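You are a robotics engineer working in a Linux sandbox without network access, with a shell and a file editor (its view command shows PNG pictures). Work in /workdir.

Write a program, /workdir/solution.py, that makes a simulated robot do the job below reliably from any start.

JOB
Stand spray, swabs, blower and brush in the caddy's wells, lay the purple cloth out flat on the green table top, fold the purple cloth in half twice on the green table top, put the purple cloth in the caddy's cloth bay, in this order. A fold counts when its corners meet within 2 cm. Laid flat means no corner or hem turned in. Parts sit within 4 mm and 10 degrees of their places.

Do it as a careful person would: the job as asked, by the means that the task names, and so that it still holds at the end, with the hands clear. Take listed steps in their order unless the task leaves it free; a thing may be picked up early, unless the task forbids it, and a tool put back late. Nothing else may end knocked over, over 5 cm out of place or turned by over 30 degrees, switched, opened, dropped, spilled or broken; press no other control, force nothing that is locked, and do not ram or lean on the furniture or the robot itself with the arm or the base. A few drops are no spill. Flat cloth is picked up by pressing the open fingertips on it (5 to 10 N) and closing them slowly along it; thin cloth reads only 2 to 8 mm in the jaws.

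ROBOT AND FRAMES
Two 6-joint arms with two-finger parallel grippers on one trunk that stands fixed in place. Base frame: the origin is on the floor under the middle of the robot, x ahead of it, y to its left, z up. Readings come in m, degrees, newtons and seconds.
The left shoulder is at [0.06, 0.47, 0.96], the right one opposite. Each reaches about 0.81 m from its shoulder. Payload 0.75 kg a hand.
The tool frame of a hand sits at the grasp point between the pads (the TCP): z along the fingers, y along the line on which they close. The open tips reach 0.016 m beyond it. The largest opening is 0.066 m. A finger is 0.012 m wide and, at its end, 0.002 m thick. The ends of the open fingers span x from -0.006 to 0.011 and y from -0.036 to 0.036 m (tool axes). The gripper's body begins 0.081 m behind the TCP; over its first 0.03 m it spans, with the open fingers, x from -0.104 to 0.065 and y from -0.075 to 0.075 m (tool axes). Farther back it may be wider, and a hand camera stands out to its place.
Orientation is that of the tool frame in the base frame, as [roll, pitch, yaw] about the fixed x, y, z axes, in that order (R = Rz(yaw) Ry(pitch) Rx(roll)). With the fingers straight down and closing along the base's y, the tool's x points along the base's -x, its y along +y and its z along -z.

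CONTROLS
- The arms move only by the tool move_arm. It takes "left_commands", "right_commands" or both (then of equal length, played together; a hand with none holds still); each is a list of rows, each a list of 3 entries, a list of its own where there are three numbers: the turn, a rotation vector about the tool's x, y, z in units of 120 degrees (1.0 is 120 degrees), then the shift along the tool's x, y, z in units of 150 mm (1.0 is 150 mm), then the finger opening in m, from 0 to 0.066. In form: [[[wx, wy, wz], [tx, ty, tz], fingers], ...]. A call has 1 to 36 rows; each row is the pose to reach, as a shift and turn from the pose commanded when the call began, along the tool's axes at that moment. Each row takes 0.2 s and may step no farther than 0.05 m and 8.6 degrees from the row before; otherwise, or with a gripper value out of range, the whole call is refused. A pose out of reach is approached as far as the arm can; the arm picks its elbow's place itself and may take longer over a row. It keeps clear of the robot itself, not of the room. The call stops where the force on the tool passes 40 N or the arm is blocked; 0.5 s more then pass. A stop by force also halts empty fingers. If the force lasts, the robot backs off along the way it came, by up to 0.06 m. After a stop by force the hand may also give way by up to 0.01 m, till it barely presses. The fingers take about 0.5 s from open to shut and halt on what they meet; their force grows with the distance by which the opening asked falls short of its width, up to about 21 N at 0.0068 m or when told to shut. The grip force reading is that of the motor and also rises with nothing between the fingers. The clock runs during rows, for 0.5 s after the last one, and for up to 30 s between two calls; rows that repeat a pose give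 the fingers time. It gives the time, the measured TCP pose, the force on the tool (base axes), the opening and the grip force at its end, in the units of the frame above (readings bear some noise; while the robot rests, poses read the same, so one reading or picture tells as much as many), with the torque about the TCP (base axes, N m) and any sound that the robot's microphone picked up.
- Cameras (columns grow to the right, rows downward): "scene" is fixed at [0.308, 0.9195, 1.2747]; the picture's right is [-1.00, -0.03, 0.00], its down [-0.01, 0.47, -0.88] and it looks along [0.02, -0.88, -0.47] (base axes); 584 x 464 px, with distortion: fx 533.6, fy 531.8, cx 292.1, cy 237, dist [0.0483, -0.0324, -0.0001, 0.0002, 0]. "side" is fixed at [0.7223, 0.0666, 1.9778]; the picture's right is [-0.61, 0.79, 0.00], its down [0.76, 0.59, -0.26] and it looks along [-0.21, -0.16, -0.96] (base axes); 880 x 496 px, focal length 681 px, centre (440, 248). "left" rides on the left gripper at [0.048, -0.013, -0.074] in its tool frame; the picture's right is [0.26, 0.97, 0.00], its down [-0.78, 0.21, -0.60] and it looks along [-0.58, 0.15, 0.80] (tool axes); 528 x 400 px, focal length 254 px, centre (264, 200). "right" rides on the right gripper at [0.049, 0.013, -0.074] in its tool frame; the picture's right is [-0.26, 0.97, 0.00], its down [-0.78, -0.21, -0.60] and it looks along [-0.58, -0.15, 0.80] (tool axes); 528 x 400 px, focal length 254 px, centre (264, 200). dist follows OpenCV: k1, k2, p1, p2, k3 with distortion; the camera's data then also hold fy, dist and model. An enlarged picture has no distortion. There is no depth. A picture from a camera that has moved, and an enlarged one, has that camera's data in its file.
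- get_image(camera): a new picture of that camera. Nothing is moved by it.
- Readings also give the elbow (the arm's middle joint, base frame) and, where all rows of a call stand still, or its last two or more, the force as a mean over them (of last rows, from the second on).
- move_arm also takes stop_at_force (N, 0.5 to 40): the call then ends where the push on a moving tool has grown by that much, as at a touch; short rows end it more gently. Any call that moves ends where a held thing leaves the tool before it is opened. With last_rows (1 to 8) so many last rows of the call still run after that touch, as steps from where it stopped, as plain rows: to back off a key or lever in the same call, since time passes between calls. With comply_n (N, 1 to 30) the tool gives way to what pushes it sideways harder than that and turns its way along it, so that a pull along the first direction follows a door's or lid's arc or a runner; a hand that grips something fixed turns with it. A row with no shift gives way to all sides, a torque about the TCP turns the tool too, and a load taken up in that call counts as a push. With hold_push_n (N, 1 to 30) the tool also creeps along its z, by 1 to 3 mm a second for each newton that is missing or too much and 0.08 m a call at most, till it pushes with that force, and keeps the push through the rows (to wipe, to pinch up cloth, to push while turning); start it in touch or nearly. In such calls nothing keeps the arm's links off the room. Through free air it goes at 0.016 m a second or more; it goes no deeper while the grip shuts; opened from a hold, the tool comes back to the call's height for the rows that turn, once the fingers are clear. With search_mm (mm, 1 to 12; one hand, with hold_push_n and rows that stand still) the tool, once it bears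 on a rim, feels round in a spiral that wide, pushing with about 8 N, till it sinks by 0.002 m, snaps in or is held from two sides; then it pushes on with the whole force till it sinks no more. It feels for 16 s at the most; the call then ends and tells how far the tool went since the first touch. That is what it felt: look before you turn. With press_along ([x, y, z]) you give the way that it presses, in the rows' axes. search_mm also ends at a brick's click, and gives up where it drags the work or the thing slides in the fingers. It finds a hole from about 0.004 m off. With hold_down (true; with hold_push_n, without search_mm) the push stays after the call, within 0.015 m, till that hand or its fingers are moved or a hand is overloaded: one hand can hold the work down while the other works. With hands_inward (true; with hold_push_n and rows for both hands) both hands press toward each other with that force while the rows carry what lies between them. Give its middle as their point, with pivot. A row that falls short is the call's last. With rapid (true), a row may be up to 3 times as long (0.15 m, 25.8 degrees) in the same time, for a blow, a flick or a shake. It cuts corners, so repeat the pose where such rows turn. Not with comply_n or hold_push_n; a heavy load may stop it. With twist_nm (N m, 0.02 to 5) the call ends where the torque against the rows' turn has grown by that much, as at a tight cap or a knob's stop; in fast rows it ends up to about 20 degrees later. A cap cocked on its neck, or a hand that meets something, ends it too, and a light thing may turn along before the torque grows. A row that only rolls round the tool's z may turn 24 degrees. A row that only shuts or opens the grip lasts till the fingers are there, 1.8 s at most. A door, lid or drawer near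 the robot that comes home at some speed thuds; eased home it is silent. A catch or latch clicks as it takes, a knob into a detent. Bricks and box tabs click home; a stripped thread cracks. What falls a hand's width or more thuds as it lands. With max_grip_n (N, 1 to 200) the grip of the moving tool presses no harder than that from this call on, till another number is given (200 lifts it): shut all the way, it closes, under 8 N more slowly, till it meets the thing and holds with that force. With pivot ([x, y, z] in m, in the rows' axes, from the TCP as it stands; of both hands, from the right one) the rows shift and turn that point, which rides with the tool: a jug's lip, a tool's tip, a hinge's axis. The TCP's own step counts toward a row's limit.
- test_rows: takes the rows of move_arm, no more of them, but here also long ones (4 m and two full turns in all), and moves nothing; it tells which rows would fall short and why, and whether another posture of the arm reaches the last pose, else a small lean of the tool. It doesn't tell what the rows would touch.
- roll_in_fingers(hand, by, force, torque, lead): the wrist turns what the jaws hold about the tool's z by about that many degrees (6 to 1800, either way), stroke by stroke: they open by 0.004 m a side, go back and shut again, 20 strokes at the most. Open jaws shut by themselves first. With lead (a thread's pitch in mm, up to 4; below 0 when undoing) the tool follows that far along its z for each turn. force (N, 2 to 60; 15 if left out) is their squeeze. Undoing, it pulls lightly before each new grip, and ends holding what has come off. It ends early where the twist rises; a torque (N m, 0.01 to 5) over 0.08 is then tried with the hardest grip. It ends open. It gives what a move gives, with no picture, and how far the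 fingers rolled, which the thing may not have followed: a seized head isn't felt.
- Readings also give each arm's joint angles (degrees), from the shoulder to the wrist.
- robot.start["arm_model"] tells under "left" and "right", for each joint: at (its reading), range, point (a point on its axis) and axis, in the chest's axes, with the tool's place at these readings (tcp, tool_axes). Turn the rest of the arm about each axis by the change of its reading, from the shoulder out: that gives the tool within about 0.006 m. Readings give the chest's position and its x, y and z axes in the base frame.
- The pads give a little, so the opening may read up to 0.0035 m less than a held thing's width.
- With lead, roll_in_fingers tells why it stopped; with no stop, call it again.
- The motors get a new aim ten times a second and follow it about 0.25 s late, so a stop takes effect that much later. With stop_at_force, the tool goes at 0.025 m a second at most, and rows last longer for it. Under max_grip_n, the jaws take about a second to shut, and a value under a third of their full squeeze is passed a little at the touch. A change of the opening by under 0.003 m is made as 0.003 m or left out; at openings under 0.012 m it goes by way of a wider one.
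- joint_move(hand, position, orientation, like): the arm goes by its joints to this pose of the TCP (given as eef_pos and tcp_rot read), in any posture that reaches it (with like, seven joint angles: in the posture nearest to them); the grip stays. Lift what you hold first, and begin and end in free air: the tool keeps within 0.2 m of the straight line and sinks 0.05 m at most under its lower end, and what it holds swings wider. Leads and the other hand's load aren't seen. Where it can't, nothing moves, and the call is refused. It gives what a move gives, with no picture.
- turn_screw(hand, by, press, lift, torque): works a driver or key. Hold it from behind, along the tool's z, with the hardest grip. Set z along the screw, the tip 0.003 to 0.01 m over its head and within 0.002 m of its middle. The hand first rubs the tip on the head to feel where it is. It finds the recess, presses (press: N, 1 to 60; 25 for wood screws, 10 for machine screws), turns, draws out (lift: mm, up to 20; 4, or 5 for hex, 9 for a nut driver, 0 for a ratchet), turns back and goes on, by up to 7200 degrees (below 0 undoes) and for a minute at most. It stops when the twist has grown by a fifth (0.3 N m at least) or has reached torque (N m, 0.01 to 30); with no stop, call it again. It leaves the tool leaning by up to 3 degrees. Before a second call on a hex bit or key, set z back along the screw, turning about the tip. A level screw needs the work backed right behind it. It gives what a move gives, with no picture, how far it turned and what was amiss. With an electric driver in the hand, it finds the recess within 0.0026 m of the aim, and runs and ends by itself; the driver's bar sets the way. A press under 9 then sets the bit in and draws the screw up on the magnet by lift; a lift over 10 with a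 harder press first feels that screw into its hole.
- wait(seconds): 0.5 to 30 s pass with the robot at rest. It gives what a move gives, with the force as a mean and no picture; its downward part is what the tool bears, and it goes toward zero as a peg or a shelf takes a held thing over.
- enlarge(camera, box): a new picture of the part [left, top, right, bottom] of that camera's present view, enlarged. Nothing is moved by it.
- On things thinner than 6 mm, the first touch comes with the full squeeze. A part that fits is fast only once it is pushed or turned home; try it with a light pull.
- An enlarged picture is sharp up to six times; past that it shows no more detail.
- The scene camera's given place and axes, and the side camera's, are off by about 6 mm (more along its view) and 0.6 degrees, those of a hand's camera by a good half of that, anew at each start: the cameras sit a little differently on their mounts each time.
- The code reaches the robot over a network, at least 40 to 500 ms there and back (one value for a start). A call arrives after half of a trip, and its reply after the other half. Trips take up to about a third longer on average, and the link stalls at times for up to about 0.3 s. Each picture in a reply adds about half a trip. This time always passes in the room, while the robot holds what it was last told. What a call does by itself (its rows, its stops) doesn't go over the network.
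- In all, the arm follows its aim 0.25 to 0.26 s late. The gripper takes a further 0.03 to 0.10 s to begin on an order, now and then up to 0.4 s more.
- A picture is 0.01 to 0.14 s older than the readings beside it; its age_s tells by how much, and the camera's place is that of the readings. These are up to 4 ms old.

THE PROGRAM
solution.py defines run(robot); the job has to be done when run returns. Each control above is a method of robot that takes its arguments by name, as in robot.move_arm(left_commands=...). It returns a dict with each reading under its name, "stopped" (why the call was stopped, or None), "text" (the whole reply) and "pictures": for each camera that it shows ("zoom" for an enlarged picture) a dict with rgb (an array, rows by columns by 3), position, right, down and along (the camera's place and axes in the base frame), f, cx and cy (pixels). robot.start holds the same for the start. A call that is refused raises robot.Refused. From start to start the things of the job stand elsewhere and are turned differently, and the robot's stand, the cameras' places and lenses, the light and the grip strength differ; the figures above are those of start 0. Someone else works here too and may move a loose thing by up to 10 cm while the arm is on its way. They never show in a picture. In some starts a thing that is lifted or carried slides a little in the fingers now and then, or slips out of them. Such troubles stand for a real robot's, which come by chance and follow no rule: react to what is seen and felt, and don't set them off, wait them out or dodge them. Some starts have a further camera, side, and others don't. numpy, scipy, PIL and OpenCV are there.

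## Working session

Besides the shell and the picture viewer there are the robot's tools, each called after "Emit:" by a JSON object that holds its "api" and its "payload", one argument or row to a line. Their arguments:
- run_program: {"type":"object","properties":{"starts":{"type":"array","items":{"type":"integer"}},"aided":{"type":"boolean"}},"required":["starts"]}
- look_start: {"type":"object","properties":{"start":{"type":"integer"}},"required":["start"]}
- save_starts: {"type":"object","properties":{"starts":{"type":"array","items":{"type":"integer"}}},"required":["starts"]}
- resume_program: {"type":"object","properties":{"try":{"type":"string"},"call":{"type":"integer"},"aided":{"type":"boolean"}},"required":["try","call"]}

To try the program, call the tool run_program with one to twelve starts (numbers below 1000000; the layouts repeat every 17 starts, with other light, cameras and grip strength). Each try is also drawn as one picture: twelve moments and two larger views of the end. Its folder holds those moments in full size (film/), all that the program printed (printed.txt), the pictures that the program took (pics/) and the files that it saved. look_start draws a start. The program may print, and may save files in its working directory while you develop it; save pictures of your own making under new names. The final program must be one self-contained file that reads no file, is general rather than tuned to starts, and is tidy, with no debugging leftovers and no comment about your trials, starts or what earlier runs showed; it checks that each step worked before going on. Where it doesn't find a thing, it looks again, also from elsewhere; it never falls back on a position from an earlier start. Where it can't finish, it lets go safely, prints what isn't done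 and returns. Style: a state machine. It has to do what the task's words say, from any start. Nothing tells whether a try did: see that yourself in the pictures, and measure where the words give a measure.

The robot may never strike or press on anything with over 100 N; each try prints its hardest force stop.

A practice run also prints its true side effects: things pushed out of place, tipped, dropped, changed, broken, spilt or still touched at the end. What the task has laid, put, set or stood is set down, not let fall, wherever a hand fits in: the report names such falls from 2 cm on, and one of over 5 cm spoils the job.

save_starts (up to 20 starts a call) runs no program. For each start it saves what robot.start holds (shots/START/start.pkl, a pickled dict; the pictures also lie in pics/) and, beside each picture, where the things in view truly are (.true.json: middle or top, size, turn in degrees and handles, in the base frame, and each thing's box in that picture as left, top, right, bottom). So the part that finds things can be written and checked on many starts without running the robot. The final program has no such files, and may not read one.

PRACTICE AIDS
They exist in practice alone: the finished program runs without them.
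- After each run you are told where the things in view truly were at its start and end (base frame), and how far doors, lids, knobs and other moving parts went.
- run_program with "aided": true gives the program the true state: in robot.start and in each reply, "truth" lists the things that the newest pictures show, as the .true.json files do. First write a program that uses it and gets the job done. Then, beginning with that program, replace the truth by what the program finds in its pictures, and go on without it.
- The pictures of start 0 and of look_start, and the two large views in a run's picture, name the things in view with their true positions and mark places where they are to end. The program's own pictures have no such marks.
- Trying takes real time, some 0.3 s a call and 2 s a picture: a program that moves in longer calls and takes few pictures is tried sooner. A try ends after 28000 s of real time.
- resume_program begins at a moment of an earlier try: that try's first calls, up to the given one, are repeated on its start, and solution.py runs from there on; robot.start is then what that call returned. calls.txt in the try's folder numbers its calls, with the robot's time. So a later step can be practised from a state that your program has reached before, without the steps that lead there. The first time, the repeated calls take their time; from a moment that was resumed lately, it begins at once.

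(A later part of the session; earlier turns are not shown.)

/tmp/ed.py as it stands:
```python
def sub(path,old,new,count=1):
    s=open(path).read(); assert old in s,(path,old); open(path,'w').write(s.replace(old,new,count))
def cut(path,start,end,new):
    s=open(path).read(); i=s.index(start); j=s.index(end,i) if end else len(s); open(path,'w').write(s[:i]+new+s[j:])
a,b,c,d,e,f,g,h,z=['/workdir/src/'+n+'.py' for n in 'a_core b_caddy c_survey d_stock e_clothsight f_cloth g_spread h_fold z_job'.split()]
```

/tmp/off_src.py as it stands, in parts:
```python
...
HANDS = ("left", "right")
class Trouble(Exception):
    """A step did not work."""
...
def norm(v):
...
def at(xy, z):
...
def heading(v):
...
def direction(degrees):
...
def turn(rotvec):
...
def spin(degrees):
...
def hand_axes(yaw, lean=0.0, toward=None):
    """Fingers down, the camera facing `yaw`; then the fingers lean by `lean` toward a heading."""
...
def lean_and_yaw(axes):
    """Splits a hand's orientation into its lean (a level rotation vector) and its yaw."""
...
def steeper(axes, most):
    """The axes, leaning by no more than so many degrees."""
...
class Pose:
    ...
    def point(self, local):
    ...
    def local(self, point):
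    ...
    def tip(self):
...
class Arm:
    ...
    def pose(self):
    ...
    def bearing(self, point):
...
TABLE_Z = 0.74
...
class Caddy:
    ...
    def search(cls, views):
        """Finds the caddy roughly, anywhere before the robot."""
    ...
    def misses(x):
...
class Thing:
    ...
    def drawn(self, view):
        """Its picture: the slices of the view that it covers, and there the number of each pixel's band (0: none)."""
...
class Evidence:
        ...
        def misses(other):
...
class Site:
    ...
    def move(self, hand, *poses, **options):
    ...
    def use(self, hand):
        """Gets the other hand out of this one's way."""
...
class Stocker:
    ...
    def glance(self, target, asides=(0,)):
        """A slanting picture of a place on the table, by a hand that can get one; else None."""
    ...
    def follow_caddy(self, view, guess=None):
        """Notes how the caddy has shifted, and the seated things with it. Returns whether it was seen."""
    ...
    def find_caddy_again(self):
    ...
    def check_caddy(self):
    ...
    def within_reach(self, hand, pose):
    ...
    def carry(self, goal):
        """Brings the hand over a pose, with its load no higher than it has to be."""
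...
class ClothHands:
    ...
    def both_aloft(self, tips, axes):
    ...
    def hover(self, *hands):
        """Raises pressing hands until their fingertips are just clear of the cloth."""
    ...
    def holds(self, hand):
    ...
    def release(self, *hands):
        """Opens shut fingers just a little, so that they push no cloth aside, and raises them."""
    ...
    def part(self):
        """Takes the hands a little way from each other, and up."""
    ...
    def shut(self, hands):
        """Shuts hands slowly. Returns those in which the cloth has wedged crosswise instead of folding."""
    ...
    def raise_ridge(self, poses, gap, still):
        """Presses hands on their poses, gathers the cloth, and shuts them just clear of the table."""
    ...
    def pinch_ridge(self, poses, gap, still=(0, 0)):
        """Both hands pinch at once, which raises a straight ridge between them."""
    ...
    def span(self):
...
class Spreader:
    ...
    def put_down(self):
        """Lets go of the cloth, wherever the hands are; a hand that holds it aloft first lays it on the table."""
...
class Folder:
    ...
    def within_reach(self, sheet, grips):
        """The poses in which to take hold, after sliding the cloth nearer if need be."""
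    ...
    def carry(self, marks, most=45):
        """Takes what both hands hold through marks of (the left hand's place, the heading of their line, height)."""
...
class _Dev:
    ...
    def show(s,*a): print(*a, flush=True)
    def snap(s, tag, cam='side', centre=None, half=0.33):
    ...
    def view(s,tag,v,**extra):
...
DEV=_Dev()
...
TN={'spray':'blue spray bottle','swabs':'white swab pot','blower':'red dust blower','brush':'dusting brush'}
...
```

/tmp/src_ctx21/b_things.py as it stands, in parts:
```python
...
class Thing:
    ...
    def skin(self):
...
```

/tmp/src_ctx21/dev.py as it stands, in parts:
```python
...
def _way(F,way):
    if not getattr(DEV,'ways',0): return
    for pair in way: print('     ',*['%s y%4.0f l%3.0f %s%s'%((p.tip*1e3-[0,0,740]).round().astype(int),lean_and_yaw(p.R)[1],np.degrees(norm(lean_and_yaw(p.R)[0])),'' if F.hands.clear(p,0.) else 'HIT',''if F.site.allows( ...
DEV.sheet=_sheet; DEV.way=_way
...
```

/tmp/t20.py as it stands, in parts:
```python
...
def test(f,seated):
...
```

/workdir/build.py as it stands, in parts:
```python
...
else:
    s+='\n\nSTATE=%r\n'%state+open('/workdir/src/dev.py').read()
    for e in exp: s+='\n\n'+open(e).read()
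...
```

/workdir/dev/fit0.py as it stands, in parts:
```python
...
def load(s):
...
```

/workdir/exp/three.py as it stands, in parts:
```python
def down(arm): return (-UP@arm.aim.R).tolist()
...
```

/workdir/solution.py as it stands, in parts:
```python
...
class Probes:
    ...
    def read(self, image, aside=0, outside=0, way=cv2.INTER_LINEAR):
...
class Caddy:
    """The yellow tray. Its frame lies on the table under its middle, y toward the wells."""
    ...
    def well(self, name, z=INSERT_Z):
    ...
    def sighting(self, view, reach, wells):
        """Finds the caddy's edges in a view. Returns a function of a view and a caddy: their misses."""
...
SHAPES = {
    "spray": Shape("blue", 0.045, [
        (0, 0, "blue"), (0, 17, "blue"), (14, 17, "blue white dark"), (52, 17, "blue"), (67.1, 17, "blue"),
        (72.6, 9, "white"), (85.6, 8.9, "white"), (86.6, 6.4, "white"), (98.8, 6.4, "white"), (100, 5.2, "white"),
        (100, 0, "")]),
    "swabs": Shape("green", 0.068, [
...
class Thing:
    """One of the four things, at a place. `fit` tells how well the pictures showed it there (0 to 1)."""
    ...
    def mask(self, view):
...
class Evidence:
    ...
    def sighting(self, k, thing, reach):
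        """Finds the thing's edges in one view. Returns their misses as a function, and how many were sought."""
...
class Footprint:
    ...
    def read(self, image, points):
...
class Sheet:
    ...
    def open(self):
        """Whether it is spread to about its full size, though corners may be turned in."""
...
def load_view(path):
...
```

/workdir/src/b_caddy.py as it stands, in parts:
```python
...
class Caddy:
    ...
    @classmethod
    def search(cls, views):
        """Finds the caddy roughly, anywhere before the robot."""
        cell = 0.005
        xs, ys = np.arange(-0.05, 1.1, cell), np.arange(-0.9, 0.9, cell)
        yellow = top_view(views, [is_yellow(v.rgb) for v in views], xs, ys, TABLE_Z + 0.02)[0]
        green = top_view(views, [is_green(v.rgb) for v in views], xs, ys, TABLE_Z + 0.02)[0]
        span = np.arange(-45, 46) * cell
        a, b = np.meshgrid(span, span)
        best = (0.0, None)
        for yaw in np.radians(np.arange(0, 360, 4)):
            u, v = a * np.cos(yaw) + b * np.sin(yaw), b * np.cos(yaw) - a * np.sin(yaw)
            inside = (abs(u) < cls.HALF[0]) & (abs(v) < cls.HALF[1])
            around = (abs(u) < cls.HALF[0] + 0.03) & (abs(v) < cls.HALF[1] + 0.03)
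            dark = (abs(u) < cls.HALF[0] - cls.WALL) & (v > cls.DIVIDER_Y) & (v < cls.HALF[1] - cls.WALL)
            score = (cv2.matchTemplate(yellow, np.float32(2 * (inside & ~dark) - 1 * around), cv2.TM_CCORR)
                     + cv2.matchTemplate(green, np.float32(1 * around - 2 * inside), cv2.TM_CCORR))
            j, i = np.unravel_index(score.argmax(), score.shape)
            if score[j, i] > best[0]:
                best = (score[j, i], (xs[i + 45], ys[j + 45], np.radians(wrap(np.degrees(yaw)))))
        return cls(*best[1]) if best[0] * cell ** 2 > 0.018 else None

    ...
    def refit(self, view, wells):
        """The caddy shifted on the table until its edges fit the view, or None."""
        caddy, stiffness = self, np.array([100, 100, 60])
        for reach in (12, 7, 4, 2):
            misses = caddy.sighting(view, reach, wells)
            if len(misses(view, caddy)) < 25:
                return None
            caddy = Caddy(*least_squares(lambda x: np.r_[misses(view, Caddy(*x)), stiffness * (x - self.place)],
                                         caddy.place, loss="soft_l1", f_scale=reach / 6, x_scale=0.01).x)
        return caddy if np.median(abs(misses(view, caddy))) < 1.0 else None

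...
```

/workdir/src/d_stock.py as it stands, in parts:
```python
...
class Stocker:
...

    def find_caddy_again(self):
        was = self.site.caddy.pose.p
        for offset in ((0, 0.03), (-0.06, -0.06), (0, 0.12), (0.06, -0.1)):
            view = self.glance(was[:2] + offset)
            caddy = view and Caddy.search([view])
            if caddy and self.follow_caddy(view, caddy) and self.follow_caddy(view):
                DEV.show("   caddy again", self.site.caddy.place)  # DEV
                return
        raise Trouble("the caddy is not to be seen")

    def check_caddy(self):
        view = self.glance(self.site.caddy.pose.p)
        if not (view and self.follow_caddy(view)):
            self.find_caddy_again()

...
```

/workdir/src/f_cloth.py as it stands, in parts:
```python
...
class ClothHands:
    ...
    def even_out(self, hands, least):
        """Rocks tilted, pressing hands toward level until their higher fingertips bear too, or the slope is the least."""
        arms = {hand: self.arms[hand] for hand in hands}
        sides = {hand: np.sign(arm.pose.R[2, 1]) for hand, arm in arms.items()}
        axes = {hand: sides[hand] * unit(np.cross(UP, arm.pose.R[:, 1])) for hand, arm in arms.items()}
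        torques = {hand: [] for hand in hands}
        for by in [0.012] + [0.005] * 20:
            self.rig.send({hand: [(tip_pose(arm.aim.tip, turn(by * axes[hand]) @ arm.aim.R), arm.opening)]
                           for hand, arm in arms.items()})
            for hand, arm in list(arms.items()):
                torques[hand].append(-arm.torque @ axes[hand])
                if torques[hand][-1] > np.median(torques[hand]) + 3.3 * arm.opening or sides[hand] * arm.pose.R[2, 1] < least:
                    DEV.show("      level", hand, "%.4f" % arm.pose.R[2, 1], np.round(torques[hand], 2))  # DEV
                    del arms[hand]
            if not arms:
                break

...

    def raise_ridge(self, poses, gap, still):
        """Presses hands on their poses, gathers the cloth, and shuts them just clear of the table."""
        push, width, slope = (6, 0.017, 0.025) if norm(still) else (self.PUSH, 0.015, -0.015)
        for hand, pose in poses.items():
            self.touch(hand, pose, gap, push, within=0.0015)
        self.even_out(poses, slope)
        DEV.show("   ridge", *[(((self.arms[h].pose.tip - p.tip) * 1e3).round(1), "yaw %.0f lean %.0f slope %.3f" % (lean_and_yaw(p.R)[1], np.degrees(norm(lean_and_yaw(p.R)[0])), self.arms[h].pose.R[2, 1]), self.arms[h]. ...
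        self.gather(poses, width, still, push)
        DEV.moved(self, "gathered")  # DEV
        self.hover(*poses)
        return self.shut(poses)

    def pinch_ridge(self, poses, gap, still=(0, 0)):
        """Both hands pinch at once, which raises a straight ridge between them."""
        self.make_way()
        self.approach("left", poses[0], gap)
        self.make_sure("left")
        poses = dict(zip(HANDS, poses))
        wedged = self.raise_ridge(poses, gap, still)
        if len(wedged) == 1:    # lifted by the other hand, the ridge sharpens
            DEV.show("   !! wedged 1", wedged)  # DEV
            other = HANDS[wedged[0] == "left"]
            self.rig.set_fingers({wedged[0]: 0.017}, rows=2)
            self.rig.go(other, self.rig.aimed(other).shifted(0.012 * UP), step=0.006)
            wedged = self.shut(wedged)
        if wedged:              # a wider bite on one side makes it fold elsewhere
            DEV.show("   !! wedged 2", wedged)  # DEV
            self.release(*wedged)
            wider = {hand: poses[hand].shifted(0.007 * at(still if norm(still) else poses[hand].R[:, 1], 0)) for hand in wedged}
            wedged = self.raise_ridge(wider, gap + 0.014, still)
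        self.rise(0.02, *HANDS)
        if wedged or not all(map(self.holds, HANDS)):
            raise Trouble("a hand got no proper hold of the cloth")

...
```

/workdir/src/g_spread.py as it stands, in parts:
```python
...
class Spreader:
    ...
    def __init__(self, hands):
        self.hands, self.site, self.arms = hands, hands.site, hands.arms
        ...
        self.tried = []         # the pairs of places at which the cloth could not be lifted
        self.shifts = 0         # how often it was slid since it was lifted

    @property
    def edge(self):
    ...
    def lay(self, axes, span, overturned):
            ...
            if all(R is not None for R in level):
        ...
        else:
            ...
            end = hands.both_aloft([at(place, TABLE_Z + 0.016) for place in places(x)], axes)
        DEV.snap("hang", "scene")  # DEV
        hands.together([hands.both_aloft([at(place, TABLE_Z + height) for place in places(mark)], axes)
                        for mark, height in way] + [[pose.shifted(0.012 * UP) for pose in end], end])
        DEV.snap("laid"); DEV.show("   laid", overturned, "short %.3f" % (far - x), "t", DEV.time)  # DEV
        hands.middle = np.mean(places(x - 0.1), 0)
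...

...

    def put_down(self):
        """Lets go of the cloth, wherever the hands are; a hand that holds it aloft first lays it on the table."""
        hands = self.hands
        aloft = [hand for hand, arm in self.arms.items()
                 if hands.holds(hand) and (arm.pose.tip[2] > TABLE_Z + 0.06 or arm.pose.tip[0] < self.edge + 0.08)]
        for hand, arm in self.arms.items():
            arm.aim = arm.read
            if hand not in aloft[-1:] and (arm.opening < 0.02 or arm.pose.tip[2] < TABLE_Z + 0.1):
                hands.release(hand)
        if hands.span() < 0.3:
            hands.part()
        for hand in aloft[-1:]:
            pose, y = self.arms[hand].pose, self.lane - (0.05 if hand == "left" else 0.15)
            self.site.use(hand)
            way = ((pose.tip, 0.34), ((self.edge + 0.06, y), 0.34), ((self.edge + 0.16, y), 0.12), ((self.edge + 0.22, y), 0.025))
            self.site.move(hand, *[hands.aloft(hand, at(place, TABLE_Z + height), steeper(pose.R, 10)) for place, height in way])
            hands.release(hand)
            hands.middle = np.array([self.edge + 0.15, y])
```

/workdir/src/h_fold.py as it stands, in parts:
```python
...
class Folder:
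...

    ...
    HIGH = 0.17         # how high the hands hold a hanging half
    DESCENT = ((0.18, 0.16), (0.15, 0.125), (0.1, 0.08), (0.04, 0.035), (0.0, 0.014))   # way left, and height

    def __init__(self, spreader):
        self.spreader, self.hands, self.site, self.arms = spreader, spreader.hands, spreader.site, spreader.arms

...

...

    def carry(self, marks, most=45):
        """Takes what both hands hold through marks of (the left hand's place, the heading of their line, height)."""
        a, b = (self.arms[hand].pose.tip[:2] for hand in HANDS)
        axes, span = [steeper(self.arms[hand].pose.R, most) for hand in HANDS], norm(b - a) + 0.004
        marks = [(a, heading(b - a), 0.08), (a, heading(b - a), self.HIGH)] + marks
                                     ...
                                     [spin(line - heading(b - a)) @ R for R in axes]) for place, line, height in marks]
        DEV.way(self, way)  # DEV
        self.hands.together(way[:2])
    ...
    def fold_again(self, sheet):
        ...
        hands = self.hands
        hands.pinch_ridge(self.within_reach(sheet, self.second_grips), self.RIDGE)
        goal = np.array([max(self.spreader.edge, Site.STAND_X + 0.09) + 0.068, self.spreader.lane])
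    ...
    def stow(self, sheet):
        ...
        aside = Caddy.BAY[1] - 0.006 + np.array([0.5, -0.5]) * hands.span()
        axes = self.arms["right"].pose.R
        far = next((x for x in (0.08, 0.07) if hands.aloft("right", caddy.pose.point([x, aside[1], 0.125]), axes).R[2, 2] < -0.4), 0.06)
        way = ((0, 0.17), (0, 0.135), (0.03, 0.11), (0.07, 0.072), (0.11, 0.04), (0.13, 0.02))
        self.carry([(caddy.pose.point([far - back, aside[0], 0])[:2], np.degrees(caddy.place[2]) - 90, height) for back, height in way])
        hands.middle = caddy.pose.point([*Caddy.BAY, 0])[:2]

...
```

```bash
cd /workdir; cat >> /tmp/t20.py <<'E'
ims=[]
for i in range(39,46):
    v=test('/workdir/runs/093_start20/v%03d_held.pkl'%i,['spray']); P(v.d['caddy'],v.d['truth'].get('yellow cleaning caddy',{}).get('centre'),v.pose.p)
    im=v.rgb.copy(); im[v.hidden]=im[v.hidden]//2+60; ims.append(im)
cv2.imwrite('/tmp/m.png',np.vstack([np.hstack(ims[1:3]),np.hstack(ims[3:5])])[...,::-1])
E
python /tmp/t20.py | tail -14
```

```text
/v039_held.pkl [90, 0.36, 88, 0.24, 85, 0.19, 75, 0.49] [ 0.3 -0.4 -3.7]
[ 0.4978  0.1943 -0.0031] [0.501, 0.19, 0.753] [0.4764 0.3184 0.9964]
/v040_held.pkl [144, 0.64, 149, 0.67, 152, 0.61, 134, 0.28] [ 0.7  0.5 13. ]
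[ 0.4986  0.1936 -0.0098] [0.501, 0.19, 0.753] [0.4851 0.3179 0.8969]
/v041_held.pkl [159, 0.89, 151, 0.82, 138, 0.8, 119, 0.34] [-0.1 -0.4  4.1]
[ 0.4991  0.1942 -0.0013] [0.501, 0.19, 0.753] [0.4789 0.3149 0.8887]
/v042_held.pkl [162, 1.09, 144, 0.86, 136, 0.8, 121, 0.34] [ 0.  -0.   4.1]
[ 0.4991  0.1941 -0.001 ] [0.501, 0.19, 0.753] [0.4786 0.3156 0.8882]
/v043_held.pkl [157, 0.93, 137, 0.85, 132, 0.79, 116, 0.34] [-0.1 -0.4  3.1]
[ 0.4991  0.1941 -0.001 ] [0.501, 0.19, 0.753] [0.4803 0.3168 0.8881]
/v044_held.pkl [245, 0.96, 214, 0.19, 190, 0.09, 68, 0.04] [ -8.7 -13.5   1.8]
[ 0.5646  0.1282 -1.5705] [0.501, 0.19, 0.753] [0.2909 0.3434 0.8919]
/v045_held.pkl [144, 1.15, 152, 0.36, 163, 0.13, 47, 0.03] [-10.2 -14.5   1. ]
[ 0.5646  0.1282 -1.5705] [0.501, 0.19, 0.753] [0.2879 0.3475 0.8699]
```

View /tmp/m.png

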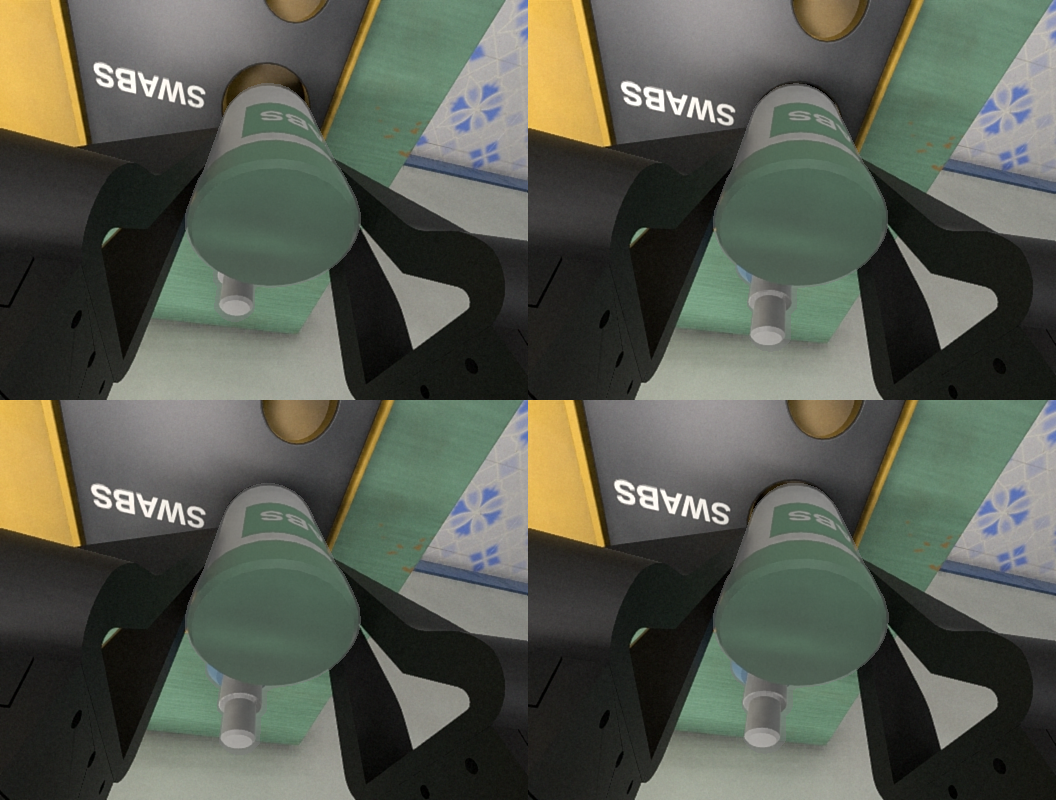

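```bash
cd /workdir; cat > /tmp/t20.py <<'E'
import sys,glob,pickle; sys.path.insert(0,'/workdir')
src=open('/workdir/solution.py').read(); exec(src)
import builtins; P=builtins.print
def test(f,seated,fingers,shift=(0,0,0)):
    v=load_view(f); c=Caddy(*(v.d['caddy']+shift)); th=Thing(*v.d['thing'])
    v.hidden=fingers|ndimage.binary_dilation(th.mask(v),iterations=2)
    for n in seated: v.hidden=v.hidden|ndimage.binary_dilation(Thing(n,c.well(n,Caddy.FLOOR_Z)).mask(v),iterations=3)
    wells=[n for n in SHAPES if n not in seated]; caddy=c; stiff=np.array([100,100,60]); out=[]
    for reach in (12,7,4,2):
        m=caddy.sighting(v,reach,wells); out.append(len(m(v,caddy)))
        if out[-1]<25: return out+[9],None
        caddy=Caddy(*least_squares(lambda x: np.r_[m(v,Caddy(*x)),stiff*(x-c.place)],caddy.place,loss='soft_l1',f_scale=reach/6,x_scale=.01).x)
        out.append(round(float(np.median(abs(m(v,caddy)))),2))
    return out,((caddy.place-c.place)*1e3).round(1)
S=pickle.load(open('/workdir/runs/093_start21/state.pkl','rb'))
fi=np.uint8(np.unpackbits(S['fingers']['left'])[:400*528].reshape(400,528)); cv2.fillConvexPoly(fi,cv2.convexHull(cv2.findNonZero(fi)),1); fi=fi>0
for i in range(39,44):
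    for sh in ((0,0,0),(.03,0,0),(0,.03,0),(-.05,.02,0),(.07,-.04,0)):
        P(i,sh,*test('/workdir/runs/093_start20/v%03d_held.pkl'%i,['spray'],fi,np.array(sh)))
E
python /tmp/t20.py
```

```text
39 (0, 0, 0) [56, 0.24, 58, 0.2, 59, 0.2, 58, 0.63] [ 0.3 -0.3 -3.3]
39 (0.03, 0, 0) [37, 0.16, 52, 0.2, 44, 0.21, 44, 0.62] [ 15.8  -1.3 -13.5]
39 (0, 0.03, 0) [12, 9] None
39 (-0.05, 0.02, 0) [7, 9] None
39 (0.07, -0.04, 0) [6, 9] None
40 (0, 0, 0) [105, 0.56, 118, 0.59, 127, 0.6, 129, 0.29] [ 0.7  0.5 13. ]
40 (0.03, 0, 0) [80, 0.44, 87, 0.47, 84, 0.43, 84, 0.83] [-0.1  0.6 22.6]
40 (0, 0.03, 0) [17, 9] None
40 (-0.05, 0.02, 0) [14, 9] None
40 (0.07, -0.04, 0) [8, 9] None
41 (0, 0, 0) [110, 0.88, 108, 0.91, 112, 0.87, 112, 0.39] [-0.1 -0.4  4.3]
41 (0.03, 0, 0) [87, 0.66, 90, 0.66, 90, 0.67, 86, 0.88] [ 0.2 -0.2 16.8]
41 (0, 0.03, 0) [16, 9] None
41 (-0.05, 0.02, 0) [13, 9] None
41 (0.07, -0.04, 0) [6, 9] None
42 (0, 0, 0) [108, 0.93, 110, 0.95, 113, 0.96, 114, 0.33] [ 0.  -0.   4.2]
42 (0.03, 0, 0) [83, 0.63, 85, 0.65, 88, 0.63, 84, 0.91] [-0.1  0.2 18.3]
42 (0, 0.03, 0) [18, 9] None
42 (-0.05, 0.02, 0) [14, 9] None
42 (0.07, -0.04, 0) [5, 9] None
43 (0, 0, 0) [104, 0.83, 106, 0.82, 108, 0.77, 110, 0.35] [-0.1 -0.4  3.1]
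43 (0.03, 0, 0) [80, 0.58, 84, 0.58, 85, 0.54, 82, 0.87] [-0.1 -0.3 16. ]
43 (0, 0.03, 0) [16, 9] None
43 (-0.05, 0.02, 0) [11, 9] None
43 (0.07, -0.04, 0) [5, 9] None
```

```bash
cd /workdir; grep -n "def mask" -A14 src/b_things.py; cat >> /tmp/t20.py <<'E'
P()
for i in range(39,44):
    v=load_view('/workdir/runs/093_start20/v%03d_held.pkl'%i)
    for n in ('blower','brush'):
        t=v.d['truth'][TN[n]]; th=Thing(n,np.array(t['centre'])-[0,0,SHAPES[n].height/2]); P(i,n,t['centre'],th.mask(v).mean().round(2),v.pose.local(th.skin())[:,2].min().round(3),v.pose.local(th.skin())[:,2].max().round(3))
E
python /tmp/t20.py | tail -11
```

```text
149:    def mask(self, view):
150-        mask = np.zeros(view.rgb.shape[:2], bool)
151-        window, bands = self.drawn(view)
152-        mask[window] = bands > 0
153-        return mask
154-
155-
156-class Evidence:
157-    """Pictures in which one of the things is looked for."""
158-
159-    def __init__(self, name, views):
160-        self.name, self.shape, self.views = name, SHAPES[name], views
161-        self.paints = [paints_of(view) for view in views]
162-
163-    def pixels(self, thing):

39 blower [0.334, 0.236, 0.794] 0.0 0.027 0.123
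39 brush [0.306, 0.041, 0.793] 0.0 -0.022 0.079
40 blower [0.334, 0.236, 0.794] 0.0 -0.059 0.037
40 brush [0.306, 0.041, 0.793] 0.0 -0.107 -0.007
41 blower [0.334, 0.236, 0.794] 0.0 -0.062 0.034
41 brush [0.306, 0.041, 0.793] 0.0 -0.109 -0.009
42 blower [0.334, 0.236, 0.794] 0.0 -0.062 0.035
42 brush [0.306, 0.041, 0.793] 0.0 -0.109 -0.009
43 blower [0.334, 0.236, 0.794] 0.0 -0.063 0.034
43 brush [0.306, 0.041, 0.793] 0.0 -0.11 -0.01
```

```bash
cd /workdir; cat > /tmp/e1.py <<'E'
exec(open('/tmp/ed.py').read())
# caddy
sub(b,"""    def search(cls, views):
        \"\"\"Finds the caddy roughly, anywhere before the robot.\"\"\"""","""    def search(cls, views, yaws=range(0, 360, 4)):
        \"\"\"Finds the caddy roughly, anywhere before the robot.\"\"\"""")
sub(b,"for yaw in np.radians(np.arange(0, 360, 4)):","for yaw in np.radians(yaws):")
sub(b,"        return caddy if np.median(abs(misses(view, caddy))) < 1.0 else None",
"""        allowed = np.clip(0.0009 * view.f / (view.pose.p[2] - TABLE_Z), 1.0, 1.6)
        return caddy if np.median(abs(misses(view, caddy))) < allowed else None""")
cut(d,"    def find_caddy_again(self):","    def check_caddy(self):",'''    def find_caddy_again(self):
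        was, views = self.site.caddy, []
        for offset in ((0, 0.03), (-0.06, -0.06), (0, 0.12), (0.06, -0.1)):
            views += filter(None, [self.glance(was.pose.p[:2] + offset)])
            caddy = len(views) > 1 and Caddy.search(views, np.degrees(was.place[2]) + np.arange(-24, 25, 4))
            near = caddy and norm(caddy.pose.p - was.pose.p) < 0.13
            if near and self.follow_caddy(views[-1], caddy) and self.follow_caddy(views[-1]):
                DEV.show("   caddy again", self.site.caddy.place)  # DEV
                return
        self.site.caddy = was
        raise Trouble("the caddy is not to be seen")

''')
# levelling
sub(f,"""                if torques[hand][-1] > np.median(torques[hand]) + 3.3 * arm.opening or sides[hand] * arm.pose.R[2, 1] < least:""",
"""                slope, bears = sides[hand] * arm.pose.R[2, 1], torques[hand][-1] > np.median(torques[hand]) + 3.3 * arm.opening
                if slope < least + 0.028 * bears:""")
# no hover for the second fold
sub(f,'''    def raise_ridge(self, poses, gap, still):
        """Presses hands on their poses, gathers the cloth, and shuts them just clear of the table."""''',
'''    def raise_ridge(self, poses, gap, still, doubled):
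        """Presses hands on their poses, gathers the cloth, and shuts them.

        They shut just clear of the table; but on a doubled cloth still pressing, or the lower layer would drop out.
        """''')
sub(f,"""        self.hover(*poses)
        return self.shut(poses)""","""        if not doubled:
            self.hover(*poses)
        return self.shut(poses)""")
sub(f,"def pinch_ridge(self, poses, gap, still=(0, 0)):","def pinch_ridge(self, poses, gap, still=(0, 0), doubled=False):")
sub(f,"wedged = self.raise_ridge(poses, gap, still)","wedged = self.raise_ridge(poses, gap, still, doubled)")
sub(f,"self.raise_ridge(wider, gap + 0.014, still)","self.raise_ridge(wider, gap + 0.014, still, doubled)")
sub(h,"hands.pinch_ridge(self.within_reach(sheet, self.second_grips), self.RIDGE)","hands.pinch_ridge(self.within_reach(sheet, self.second_grips), self.RIDGE, doubled=True)")
# stow
sub(h,"def carry(self, marks, most=45):","def carry(self, marks, most=45, tilt=np.eye(3)):")
sub(h,"axes, span = [steeper(self.arms[hand].pose.R, most) for hand in HANDS]","axes, span = [tilt @ steeper(self.arms[hand].pose.R, most) for hand in HANDS]")
cut(h,"""        axes = self.arms["right"].pose.R
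        far =""","        hands.middle = caddy.pose.point([*Caddy.BAY, 0])[:2]",'''        tilt = turn((0, -np.radians(25), 0))    # so that all layers point away from the way that they are drawn
        axes, near = tilt @ self.arms["right"].pose.R, -0.068
        far = next((x for x in np.arange(0.11, 0.065, -0.01)
                    if hands.aloft("right", caddy.pose.point([x, aside[1], 0.135]), axes).R[2, 2] < -0.42), 0.06)
        self.carry([(caddy.pose.point([far + share * (near - far), aside[0], 0])[:2], np.degrees(caddy.place[2]) - 90, height)
                    for share, height in self.INTO_BAY], tilt=tilt)
''')
sub(h,"""   # way left, and height
""","""   # way left, and height
    INTO_BAY = ((0, 0.175), (0, 0.145), (0.25, 0.122), (0.53, 0.09), (0.78, 0.055), (1, 0.02))   # way done, and height
""")
# putting down
sub(g,"""        self.shifts = 0         # how often it was slid since it was lifted
""","""        self.shifts = 0         # how often it was slid since it was lifted
        self.hanging = False    # whether it may hang over the table's edge from the hands
""")
sub(g,"""        DEV.snap("hang", "scene")  # DEV
""","""        DEV.snap("hang", "scene")  # DEV
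        self.hanging = True
""")
sub(g,"""        DEV.snap("laid"); DEV.show""","""        self.hanging = False
        DEV.snap("laid"); DEV.show""")
cut(g,"    def put_down(self):",None,'''    def put_down(self):
        """Lets go of the cloth, wherever the hands are; a hand that holds it aloft first lays it on the table."""
        hands, hanging, self.hanging = self.hands, self.hanging, False
        aloft = [hand for hand, arm in self.arms.items() if hands.holds(hand) and (hanging or arm.pose.tip[2] > TABLE_Z + 0.06)]
        for hand, arm in self.arms.items():
            arm.aim = arm.read
            if hand not in aloft[-1:] and (arm.opening < 0.02 or arm.pose.tip[2] < TABLE_Z + 0.1):
                hands.release(hand)
        if hands.span() < 0.3:
            hands.part()
        for hand in aloft[-1:]:
            arm, y = self.arms[hand], self.lane - (0.03 if hand == "left" else 0.15)
            start = self.edge + 0.08
            end = np.clip(arm.shoulder[0] + np.sqrt(max(0.69 ** 2 - (arm.shoulder[1] - y) ** 2, 0)), start, start + 0.14)
            self.site.use(hand)
            self.site.move(hand, hands.aloft(hand, at(arm.pose.tip, TABLE_Z + 0.34), steeper(arm.pose.R, 10)),
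                           *[hands.aloft(hand, at((x, y), TABLE_Z + height), hand_axes(arm.bearing((x, y))))
                             for x, height in ((start, 0.34), (0.4 * start + 0.6 * end, 0.12), (end, 0.025))])
            hands.release(hand)
            hands.middle = np.array([(start + end) / 2, y])
''')
E
python /tmp/e1.py; python build.py exp/full.py; python dev/t_fold.py 3 0 4 8 12 14 2>&1 | grep -v "level\|ridge\|widths" | cut -c1-200
```

```text
built 3040 lines
==== layout 0 [ 0.328 -0.648] [ 0.5544  0.1884 -0.0004]
-- stow
      [384 -33  80] y -97 l 39  [ 386 -142   80] y -85 l 29  
      [384 -33 170] y -97 l 39  [ 386 -142  170] y -85 l 33  
      [644 171 175] y -98 l 39  [644  62 175] y -87 l 65  
      [644 171 145] y -98 l 39  [644  62 145] y -87 l 65  
      [605 171 122] y -98 l 39  [605  62 122] y -87 l 49  
      [561 171  90] y -98 l 39  [561  62  90] y -87 l 41  
      [521 171  55] y -97 l 32  [521  62  55] y -86 l 33  
      [486 171  20] y -95 l 29  [486  62  20] y -87 l 36  
cpu 0.9
==== layout 4 [ 0.276 -0.644] [0.4899 0.2002 0.0329]
-- stow
   nearer [ 0.02  -0.014] misfit 0.0000
      [351 -39  80] y -95 l 36  [ 355 -149   80] y -90 l 28  
      [351 -39 170] y -97 l 39  [ 355 -149  170] y -88 l 28  
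      [600 187 175] y -97 l 39  [604  77 175] y -92 l 58  
      [600 187 145] y -97 l 39  [604  77 145] y -92 l 58  
      [556 185 122] y -97 l 39  [560  76 122] y -90 l 46  
      [506 184  90] y -97 l 35  [510  74  90] y -89 l 35  
      [462 182  55] y -92 l 30  [465  72  55] y -90 l 32  
      [422 181  20] y -89 l 28  [426  71  20] y -92 l 35  
cpu 1.4
==== layout 8 [ 0.32  -0.704] [0.5479 0.1485 0.0417]
-- stow
      [376 -77  80] y -96 l 43  [ 378 -187   80] y -89 l 26  
      [376 -77 170] y -97 l 39  [ 378 -187  170] y -88 l 28  
      [659 136 175] y -96 l 39  [663  26 175] y -89 l 59  
      [659 136 145] y -96 l 39  [663  26 145] y -89 l 59  
      [614 134 122] y -96 l 39  [619  24 122] y -88 l 47  
      [564 132  90] y -96 l 39  [569  22  90] y -87 l 36  
      [520 130  55] y -94 l 35  [524  20  55] y -88 l 30  
      [481 129  20] y -91 l 29  [485  19  20] y -89 l 33  
cpu 0.8
==== layout 12 [ 0.228 -0.648] [0.4535 0.1904 0.0035]
-- stow
   nearer [ 0.025 -0.014] misfit 0.0000
      [323 -46  80] y -95 l 36  [ 326 -154   80] y -89 l 25  
      [323 -46 170] y -97 l 39  [ 326 -154  170] y -88 l 28  
      [564 173 175] y -98 l 39  [564  65 175] y -91 l 47  
      [564 173 145] y -98 l 39  [564  65 145] y -90 l 43  
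      [519 173 122] y -98 l 39  [519  65 122] y -90 l 35  
      [469 173  90] y -94 l 37  [470  64  90] y -91 l 33  
      [425 172  55] y -93 l 29  [425  64  55] y -91 l 33  
      [386 172  20] y -88 l 28  [386  64  20] y -93 l 32  
cpu 2.0
==== layout 14 [ 0.178 -0.648] [0.4035 0.1904 0.0035]
-- stow
   nearer [ 0.047 -0.   ] misfit 0.0000
      [346 -32  80] y -95 l 36  [ 348 -141   80] y -90 l 25  
      [346 -32 170] y -97 l 39  [ 348 -141  170] y -88 l 28  
      [514 173 175] y -98 l 39  [514  65 175] y -90 l 35  
      [514 173 145] y -98 l 39  [514  65 145] y -90 l 35  
      [469 173 122] y -96 l 36  [469  64 122] y -90 l 30  
      [419 173  90] y -94 l 33  [420  64  90] y -91 l 33  
      [375 173  55] y -89 l 28  [375  64  55] y -93 l 32  
      [336 172 120] y -88 l 31  [336  64  20] y -93 l 28  
cpu 2.3
```

```bash
cd /workdir; cat > /tmp/e2.py <<'E'
exec(open('/tmp/ed.py').read())
sub(h,"""        tilt = turn((0, -np.radians(25), 0))    # so that all layers point away from the way that they are drawn
""","""        # Tilted, the hands keep off the wells, and all layers point away from the way that they are drawn.
        tilt = turn(np.radians((15, -25, 0)))
""")
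sub('/workdir/src/dev.py',"""'%s y%4.0f l%3.0f %s%s'%((p.tip*1e3-[0,0,740]).round().astype(int),lean_and_yaw(p.R)[1],np.degrees(norm(lean_and_yaw(p.R)[0])),""","""'%s y%4.0f l%3.0f %s %s%s'%((p.tip*1e3-[0,0,740]).round().astype(int),lean_and_yaw(p.R)[1],np.degrees(norm(lean_and_yaw(p.R)[0])),np.degrees(np.arctan2(p.R[:2,2],-p.R[2,2])).round().astype(int),""")
E
python /tmp/e2.py; python build.py exp/full.py; python dev/t_fold.py 3 0 4 8 12 14 6 1 2>&1 | grep -v "level\|ridge\|widths" | cut -c1-200
```

```text
built 3041 lines
==== layout 0 [ 0.328 -0.648] [ 0.5544  0.1884 -0.0004]
-- stow
      [384 -33  80] y -95 l 36 [ 27 -27]  [ 386 -142   80] y -90 l 29 [11 28]  
      [384 -33 170] y -96 l 32 [ 26 -22]  [ 386 -142  170] y -88 l 36 [19 33]  
      [634 171 175] y -98 l 29 [ 25 -17]  [634  62 175] y -85 l 63 [51 57]  
      [634 171 145] y -98 l 29 [ 25 -17]  [634  62 145] y -85 l 59 [46 53]  
      [597 171 122] y -98 l 29 [ 25 -17]  [597  62 122] y -86 l 48 [33 41]  
      [556 171  90] y -98 l 29 [ 25 -17]  [556  62  90] y -86 l 44 [29 38]  
      [519 171  55] y -98 l 29 [ 25 -17]  [519  62  55] y -86 l 44 [29 38]  
      [486 171  20] y -98 l 29 [ 25 -17]  [486  62  20] y -86 l 44 [29 38]  
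cpu 1.0
==== layout 4 [ 0.276 -0.644] [0.4899 0.2002 0.0329]
-- stow
   nearer [ 0.02  -0.014] misfit 0.0000
      [351 -39  80] y -95 l 36 [ 27 -27]  [ 355 -149   80] y -91 l 27 [17 23]  
      [351 -39 170] y -95 l 36 [ 27 -27]  [ 355 -149  170] y -91 l 39 [26 33]  
      [600 187 175] y -97 l 29 [ 25 -17]  [604  77 175] y -88 l 56 [46 46]  
      [600 187 145] y -97 l 29 [ 25 -17]  [604  77 145] y -88 l 56 [46 46]  
      [556 185 122] y -96 l 32 [ 26 -22]  [560  76 122] y -89 l 43 [32 35]  
      [506 184  90] y -95 l 32 [ 23 -25]  [510  74  90] y -91 l 43 [30 36]  
      [462 182  55] y -95 l 28 [ 20 -22]  [465  72  55] y -91 l 43 [30 36]  
      [422 181  20] y -93 l 20 [ 11 -18]  [426  71  20] y -92 l 43 [28 37]  
cpu 1.5
==== layout 8 [ 0.32  -0.704] [0.5479 0.1485 0.0417]
-- stow
      [376 -77  80] y -95 l 36 [ 27 -26]  [ 378 -187   80] y -92 l 24 [13 21]  
      [376 -77 170] y -95 l 36 [ 27 -26]  [ 378 -187  170] y -91 l 36 [23 31]  
      [659 136 175] y -96 l 29 [ 26 -16]  [663  26 175] y -86 l 60 [52 50]  
      [659 136 145] y -96 l 29 [ 26 -16]  [663  26 145] y -86 l 60 [52 50]  
      [614 134 122] y -93 l 36 [ 28 -26]  [619  24 122] y -89 l 48 [33 41]  
      [564 132  90] y -93 l 36 [ 28 -26]  [569  22  90] y -89 l 44 [29 38]  
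      [520 130  55] y -93 l 32 [ 24 -23]  [524  20  55] y -89 l 44 [29 38]  
      [481 129  20] y -92 l 27 [ 18 -22]  [485  19  20] y -91 l 36 [20 32]  
cpu 0.8
==== layout 12 [ 0.228 -0.648] [0.4535 0.1904 0.0035]
-- stow
   nearer [ 0.025 -0.014] misfit 0.0000
      [323 -46  80] y -94 l 36 [ 25 -28]  [ 326 -154   80] y -92 l 24 [12 21]  
      [323 -46 170] y -95 l 36 [ 27 -27]  [ 326 -154  170] y -90 l 36 [23 30]  
      [564 173 175] y -96 l 36 [ 26 -28]  [564  65 175] y -91 l 44 [31 37]  
      [564 173 145] y -96 l 36 [ 26 -28]  [564  65 145] y -91 l 44 [31 37]  
      [519 173 122] y -96 l 36 [ 26 -28]  [519  65 122] y -91 l 44 [31 37]  
      [469 173  90] y -96 l 32 [ 23 -25]  [470  64  90] y -91 l 44 [31 37]  
      [425 172  55] y -94 l 28 [ 17 -23]  [425  64  55] y -92 l 40 [26 34]  
      [386 172  20] y -87 l 23 [  5 -22]  [386  64  20] y -97 l 36 [19 33]  
cpu 2.0
==== layout 14 [ 0.178 -0.648] [0.4035 0.1904 0.0035]
-- stow
   nearer [ 0.047 -0.   ] misfit 0.0000
      [346 -32  80] y -95 l 36 [ 27 -27]  [ 348 -141   80] y -91 l 28 [17 23]  
      [346 -32 170] y -95 l 36 [ 27 -27]  [ 348 -141  170] y -90 l 36 [23 30]  
      [514 173 175] y -96 l 36 [ 26 -28]  [514  65 175] y -91 l 44 [31 37]  
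      [514 173 145] y -96 l 36 [ 26 -28]  [514  65 145] y -91 l 44 [31 37]  
      [469 173 122] y -96 l 36 [ 26 -28]  [469  64 122] y -91 l 44 [31 37]  
      [419 173  90] y -96 l 32 [ 23 -24]  [420  64  90] y -91 l 44 [31 37]  
      [375 173  55] y -92 l 24 [ 12 -21]  [375  64  55] y -93 l 40 [25 35]  
      [336 172  62] y -86 l 26 [  8 -25]  [336  64  20] y -98 l 37 [20 33]  
cpu 2.2
==== layout 6 [ 0.228 -0.698] [0.4535 0.1404 0.0035]
-- stow
      [298 -82  80] y -94 l 40 [ 28 -32]  [ 301 -190   80] y -93 l 24 [12 21]  
      [298 -82 170] y -95 l 36 [ 27 -27]  [ 301 -190  170] y -90 l 36 [23 30]  
      [564 123 175] y -96 l 36 [ 26 -28]  [564  15 175] y -91 l 44 [31 37]  
      [564 123 145] y -96 l 36 [ 26 -28]  [564  15 145] y -91 l 44 [31 37]  
      [519 123 122] y -96 l 36 [ 26 -28]  [519  15 122] y -91 l 44 [31 37]  
      [469 123  90] y -96 l 36 [ 26 -28]  [470  14  90] y -91 l 44 [31 37]  
      [425 122  55] y -96 l 32 [ 23 -24]  [425  14  55] y -91 l 36 [24 29]  
      [386 122  20] y -89 l 25 [  9 -24]  [386  14  20] y -98 l 32 [16 29]  
cpu 1.0
==== layout 1 [ 0.276 -0.694] [0.4899 0.1502 0.0329]
-- stow
      [331 -75  80] y -95 l 36 [ 27 -27]  [ 335 -185   80] y -91 l 23 [13 20]  
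      [331 -75 170] y -95 l 36 [ 27 -27]  [ 335 -185  170] y -91 l 35 [23 29]  
      [600 137 175] y -95 l 36 [ 27 -27]  [604  27 175] y -91 l 47 [34 40]  
      [600 137 145] y -95 l 36 [ 27 -27]  [604  27 145] y -91 l 43 [30 36]  
      [556 135 122] y -95 l 36 [ 27 -27]  [560  26 122] y -91 l 43 [30 36]  
      [506 134  90] y -95 l 36 [ 27 -27]  [510  24  90] y -91 l 43 [30 36]  
      [462 132  55] y -95 l 28 [ 20 -21]  [465  22  55] y -91 l 43 [30 36]  
      [422 131  20] y -92 l 24 [ 13 -21]  [426  21  20] y -94 l 35 [20 31]  
cpu 0.9
```

```bash
cd /workdir; cat > /tmp/e2.py <<'E'
exec(open('/tmp/ed.py').read())
cut(h,"    def carry(self","        DEV.way(self, way)",'''    def carry(self, marks, most=45, tilt=(0, 0)):
        """Takes what both hands hold through marks of (the left hand's place, the heading of their line, height).

        They tilt by so many degrees about x and y; the part about y fades as they come down.
        """
        a, b = (self.arms[hand].pose.tip[:2] for hand in HANDS)
        axes, span = [steeper(self.arms[hand].pose.R, most) for hand in HANDS], norm(b - a) + 0.004
        way = []
        for place, line, height in [(a, heading(b - a), 0.08), (a, heading(b - a), self.HIGH)] + marks:
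            tilted = turn(np.radians((tilt[0], tilt[1] * min(height / 0.09, 1), 0))) @ spin(line - heading(b - a))
            way.append(self.hands.both_aloft([at(place + aside * direction(line), TABLE_Z + height) for aside in (0, span)],
                                             [tilted @ R for R in axes]))
''')
cut(h,"        # Tilted, the hands keep","        far = next(",'''        # Tilted, the hands keep off the wells, and all layers point away from the way that they are drawn.
        tilt, near = (8, -25), -0.068
        axes = turn(np.radians((*tilt, 0))) @ self.arms["right"].pose.R
''')
E
python /tmp/e2.py; python build.py exp/full.py; python dev/t_fold.py 3 0 4 8 12 14 6 1 2>&1 | grep -v "level\|ridge\|widths" | cut -c1-200
```

```text
built 3046 lines
==== layout 0 [ 0.328 -0.648] [ 0.5544  0.1884 -0.0004]
-- stow
      [384 -33  80] y -95 l 35 [ 24 -29]  [ 386 -142   80] y -88 l 29 [15 25]  
      [384 -33 170] y -97 l 33 [ 25 -24]  [ 386 -142  170] y -85 l 38 [27 31]  
      [634 171 175] y -98 l 33 [ 25 -24]  [634  62 175] y -85 l 62 [52 54]  
      [634 171 145] y -98 l 33 [ 25 -24]  [634  62 145] y -86 l 58 [48 50]  
      [597 171 122] y -98 l 33 [ 25 -24]  [597  62 122] y -86 l 46 [35 38]  
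      [556 171  90] y -98 l 33 [ 25 -24]  [556  62  90] y -86 l 38 [28 31]  
      [519 171  55] y -96 l 27 [ 15 -23]  [519  62  55] y -88 l 33 [18 29]  
      [486 171  20] y -93 l 23 [  6 -22]  [486  62  20] y -90 l 29 [ 8 28]  
cpu 0.8
==== layout 4 [ 0.276 -0.644] [0.4899 0.2002 0.0329]
-- stow
   nearer [ 0.02  -0.014] misfit 0.0000
      [351 -39  80] y -96 l 35 [ 24 -29]  [ 355 -149   80] y -89 l 28 [21 20]  
      [351 -39 170] y -96 l 37 [ 27 -30]  [ 355 -149  170] y -89 l 34 [27 24]  
      [600 187 175] y -97 l 33 [ 25 -25]  [604  77 175] y -89 l 55 [48 42]  
      [600 187 145] y -97 l 33 [ 25 -25]  [604  77 145] y -89 l 55 [48 42]  
      [556 185 122] y -96 l 37 [ 27 -30]  [560  76 122] y -90 l 42 [34 31]  
      [506 184  90] y -96 l 33 [ 23 -27]  [510  74  90] y -89 l 34 [27 24]  
      [462 182  55] y -93 l 28 [ 13 -25]  [465  72  55] y -90 l 28 [17 23]  
      [422 181  20] y -92 l 28 [  7 -27]  [426  71  20] y -90 l 23 [ 7 22]  
cpu 1.4
==== layout 8 [ 0.32  -0.704] [0.5479 0.1485 0.0417]
-- stow
      [376 -77  80] y -95 l 35 [ 24 -28]  [ 378 -187   80] y -89 l 25 [18 18]  
      [376 -77 170] y -96 l 37 [ 27 -29]  [ 378 -187  170] y -89 l 35 [28 25]  
      [659 136 175] y -96 l 34 [ 26 -24]  [663  26 175] y -87 l 60 [54 46]  
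      [659 136 145] y -96 l 34 [ 26 -24]  [663  26 145] y -87 l 60 [54 46]  
      [614 134 122] y -95 l 37 [ 28 -29]  [619  24 122] y -88 l 47 [38 35]  
      [564 132  90] y -95 l 37 [ 28 -29]  [569  22  90] y -88 l 35 [27 25]  
      [520 130  55] y -92 l 31 [ 18 -27]  [524  20  55] y -88 l 28 [17 24]  
      [481 129  20] y -90 l 27 [  8 -27]  [485  19  20] y -89 l 24 [ 7 23]  
cpu 0.7
==== layout 12 [ 0.228 -0.648] [0.4535 0.1904 0.0035]
-- stow
   nearer [ 0.025 -0.014] misfit 0.0000
      [323 -46  80] y -95 l 35 [ 24 -29]  [ 326 -154   80] y -89 l 25 [19 18]  
      [323 -46 170] y -96 l 37 [ 27 -30]  [ 326 -154  170] y -89 l 35 [28 25]  
      [564 173 175] y -97 l 37 [ 26 -29]  [564  65 175] y -90 l 43 [35 32]  
      [564 173 145] y -97 l 37 [ 26 -29]  [564  65 145] y -90 l 43 [35 32]  
      [519 173 122] y -97 l 37 [ 26 -29]  [519  65 122] y -90 l 35 [28 25]  
      [469 173  90] y -95 l 33 [ 20 -28]  [470  64  90] y -91 l 38 [29 30]  
      [425 172  55] y -94 l 28 [ 13 -25]  [425  64  55] y -90 l 28 [18 24]  
      [386 172  20] y -92 l 25 [  3 -24]  [386  64  20] y -91 l 24 [ 7 23]  
cpu 1.7
==== layout 14 [ 0.178 -0.648] [0.4035 0.1904 0.0035]
-- stow
   nearer [ 0.047 -0.   ] misfit 0.0000
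      [346 -32  80] y -96 l 35 [ 24 -29]  [ 348 -141   80] y -89 l 25 [19 18]  
      [346 -32 170] y -96 l 37 [ 27 -30]  [ 348 -141  170] y -89 l 35 [28 25]  
      [514 173 175] y -97 l 37 [ 26 -29]  [514  65 175] y -90 l 35 [28 25]  
      [514 173 145] y -97 l 37 [ 26 -29]  [514  65 145] y -90 l 35 [28 25]  
      [469 173 122] y -96 l 37 [ 23 -31]  [469  64 122] y -91 l 38 [29 30]  
      [419 173  90] y -95 l 29 [ 16 -25]  [420  64  90] y -91 l 38 [29 30]  
      [375 173  55] y -93 l 25 [  7 -24]  [375  64  55] y -91 l 33 [18 29]  
      [336 172  20] y -91 l 23 [ -2 -23]  [336  64  20] y -91 l 29 [ 8 28]  
cpu 1.4
==== layout 6 [ 0.228 -0.698] [0.4535 0.1404 0.0035]
-- stow
      [298 -82  80] y -95 l 35 [ 24 -29]  [ 301 -190   80] y -89 l 25 [19 18]  
      [298 -82 170] y -96 l 37 [ 27 -30]  [ 301 -190  170] y -89 l 35 [28 25]  
      [564 123 175] y -97 l 37 [ 26 -29]  [564  15 175] y -90 l 35 [28 25]  
      [564 123 145] y -97 l 37 [ 26 -29]  [564  15 145] y -90 l 35 [28 25]  
      [519 123 122] y -97 l 37 [ 26 -29]  [519  15 122] y -90 l 35 [28 25]  
      [469 123  90] y -96 l 33 [ 20 -28]  [470  14  90] y -91 l 38 [29 30]  
      [425 122  55] y -94 l 28 [ 10 -27]  [425  14  55] y -91 l 33 [18 29]  
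      [386 122  20] y -93 l 28 [  6 -27]  [386  14  20] y -91 l 24 [ 7 23]  
cpu 0.7
==== layout 1 [ 0.276 -0.694] [0.4899 0.1502 0.0329]
-- stow
      [331 -75  80] y -96 l 35 [ 24 -29]  [ 335 -185   80] y -89 l 28 [21 20]  
      [331 -75 170] y -96 l 37 [ 27 -30]  [ 335 -185  170] y -89 l 34 [27 24]  
      [600 137 175] y -97 l 37 [ 26 -30]  [604  27 175] y -90 l 42 [35 31]  
      [600 137 145] y -97 l 37 [ 26 -30]  [604  27 145] y -90 l 42 [35 31]  
      [556 135 122] y -97 l 37 [ 26 -30]  [560  26 122] y -90 l 34 [27 24]  
      [506 134  90] y -96 l 33 [ 23 -27]  [510  24  90] y -90 l 34 [27 24]  
      [462 132  55] y -94 l 31 [ 17 -28]  [465  22  55] y -90 l 28 [17 23]  
      [422 131  20] y -92 l 28 [  7 -27]  [426  21  20] y -90 l 23 [ 7 22]  
cpu 0.7
```

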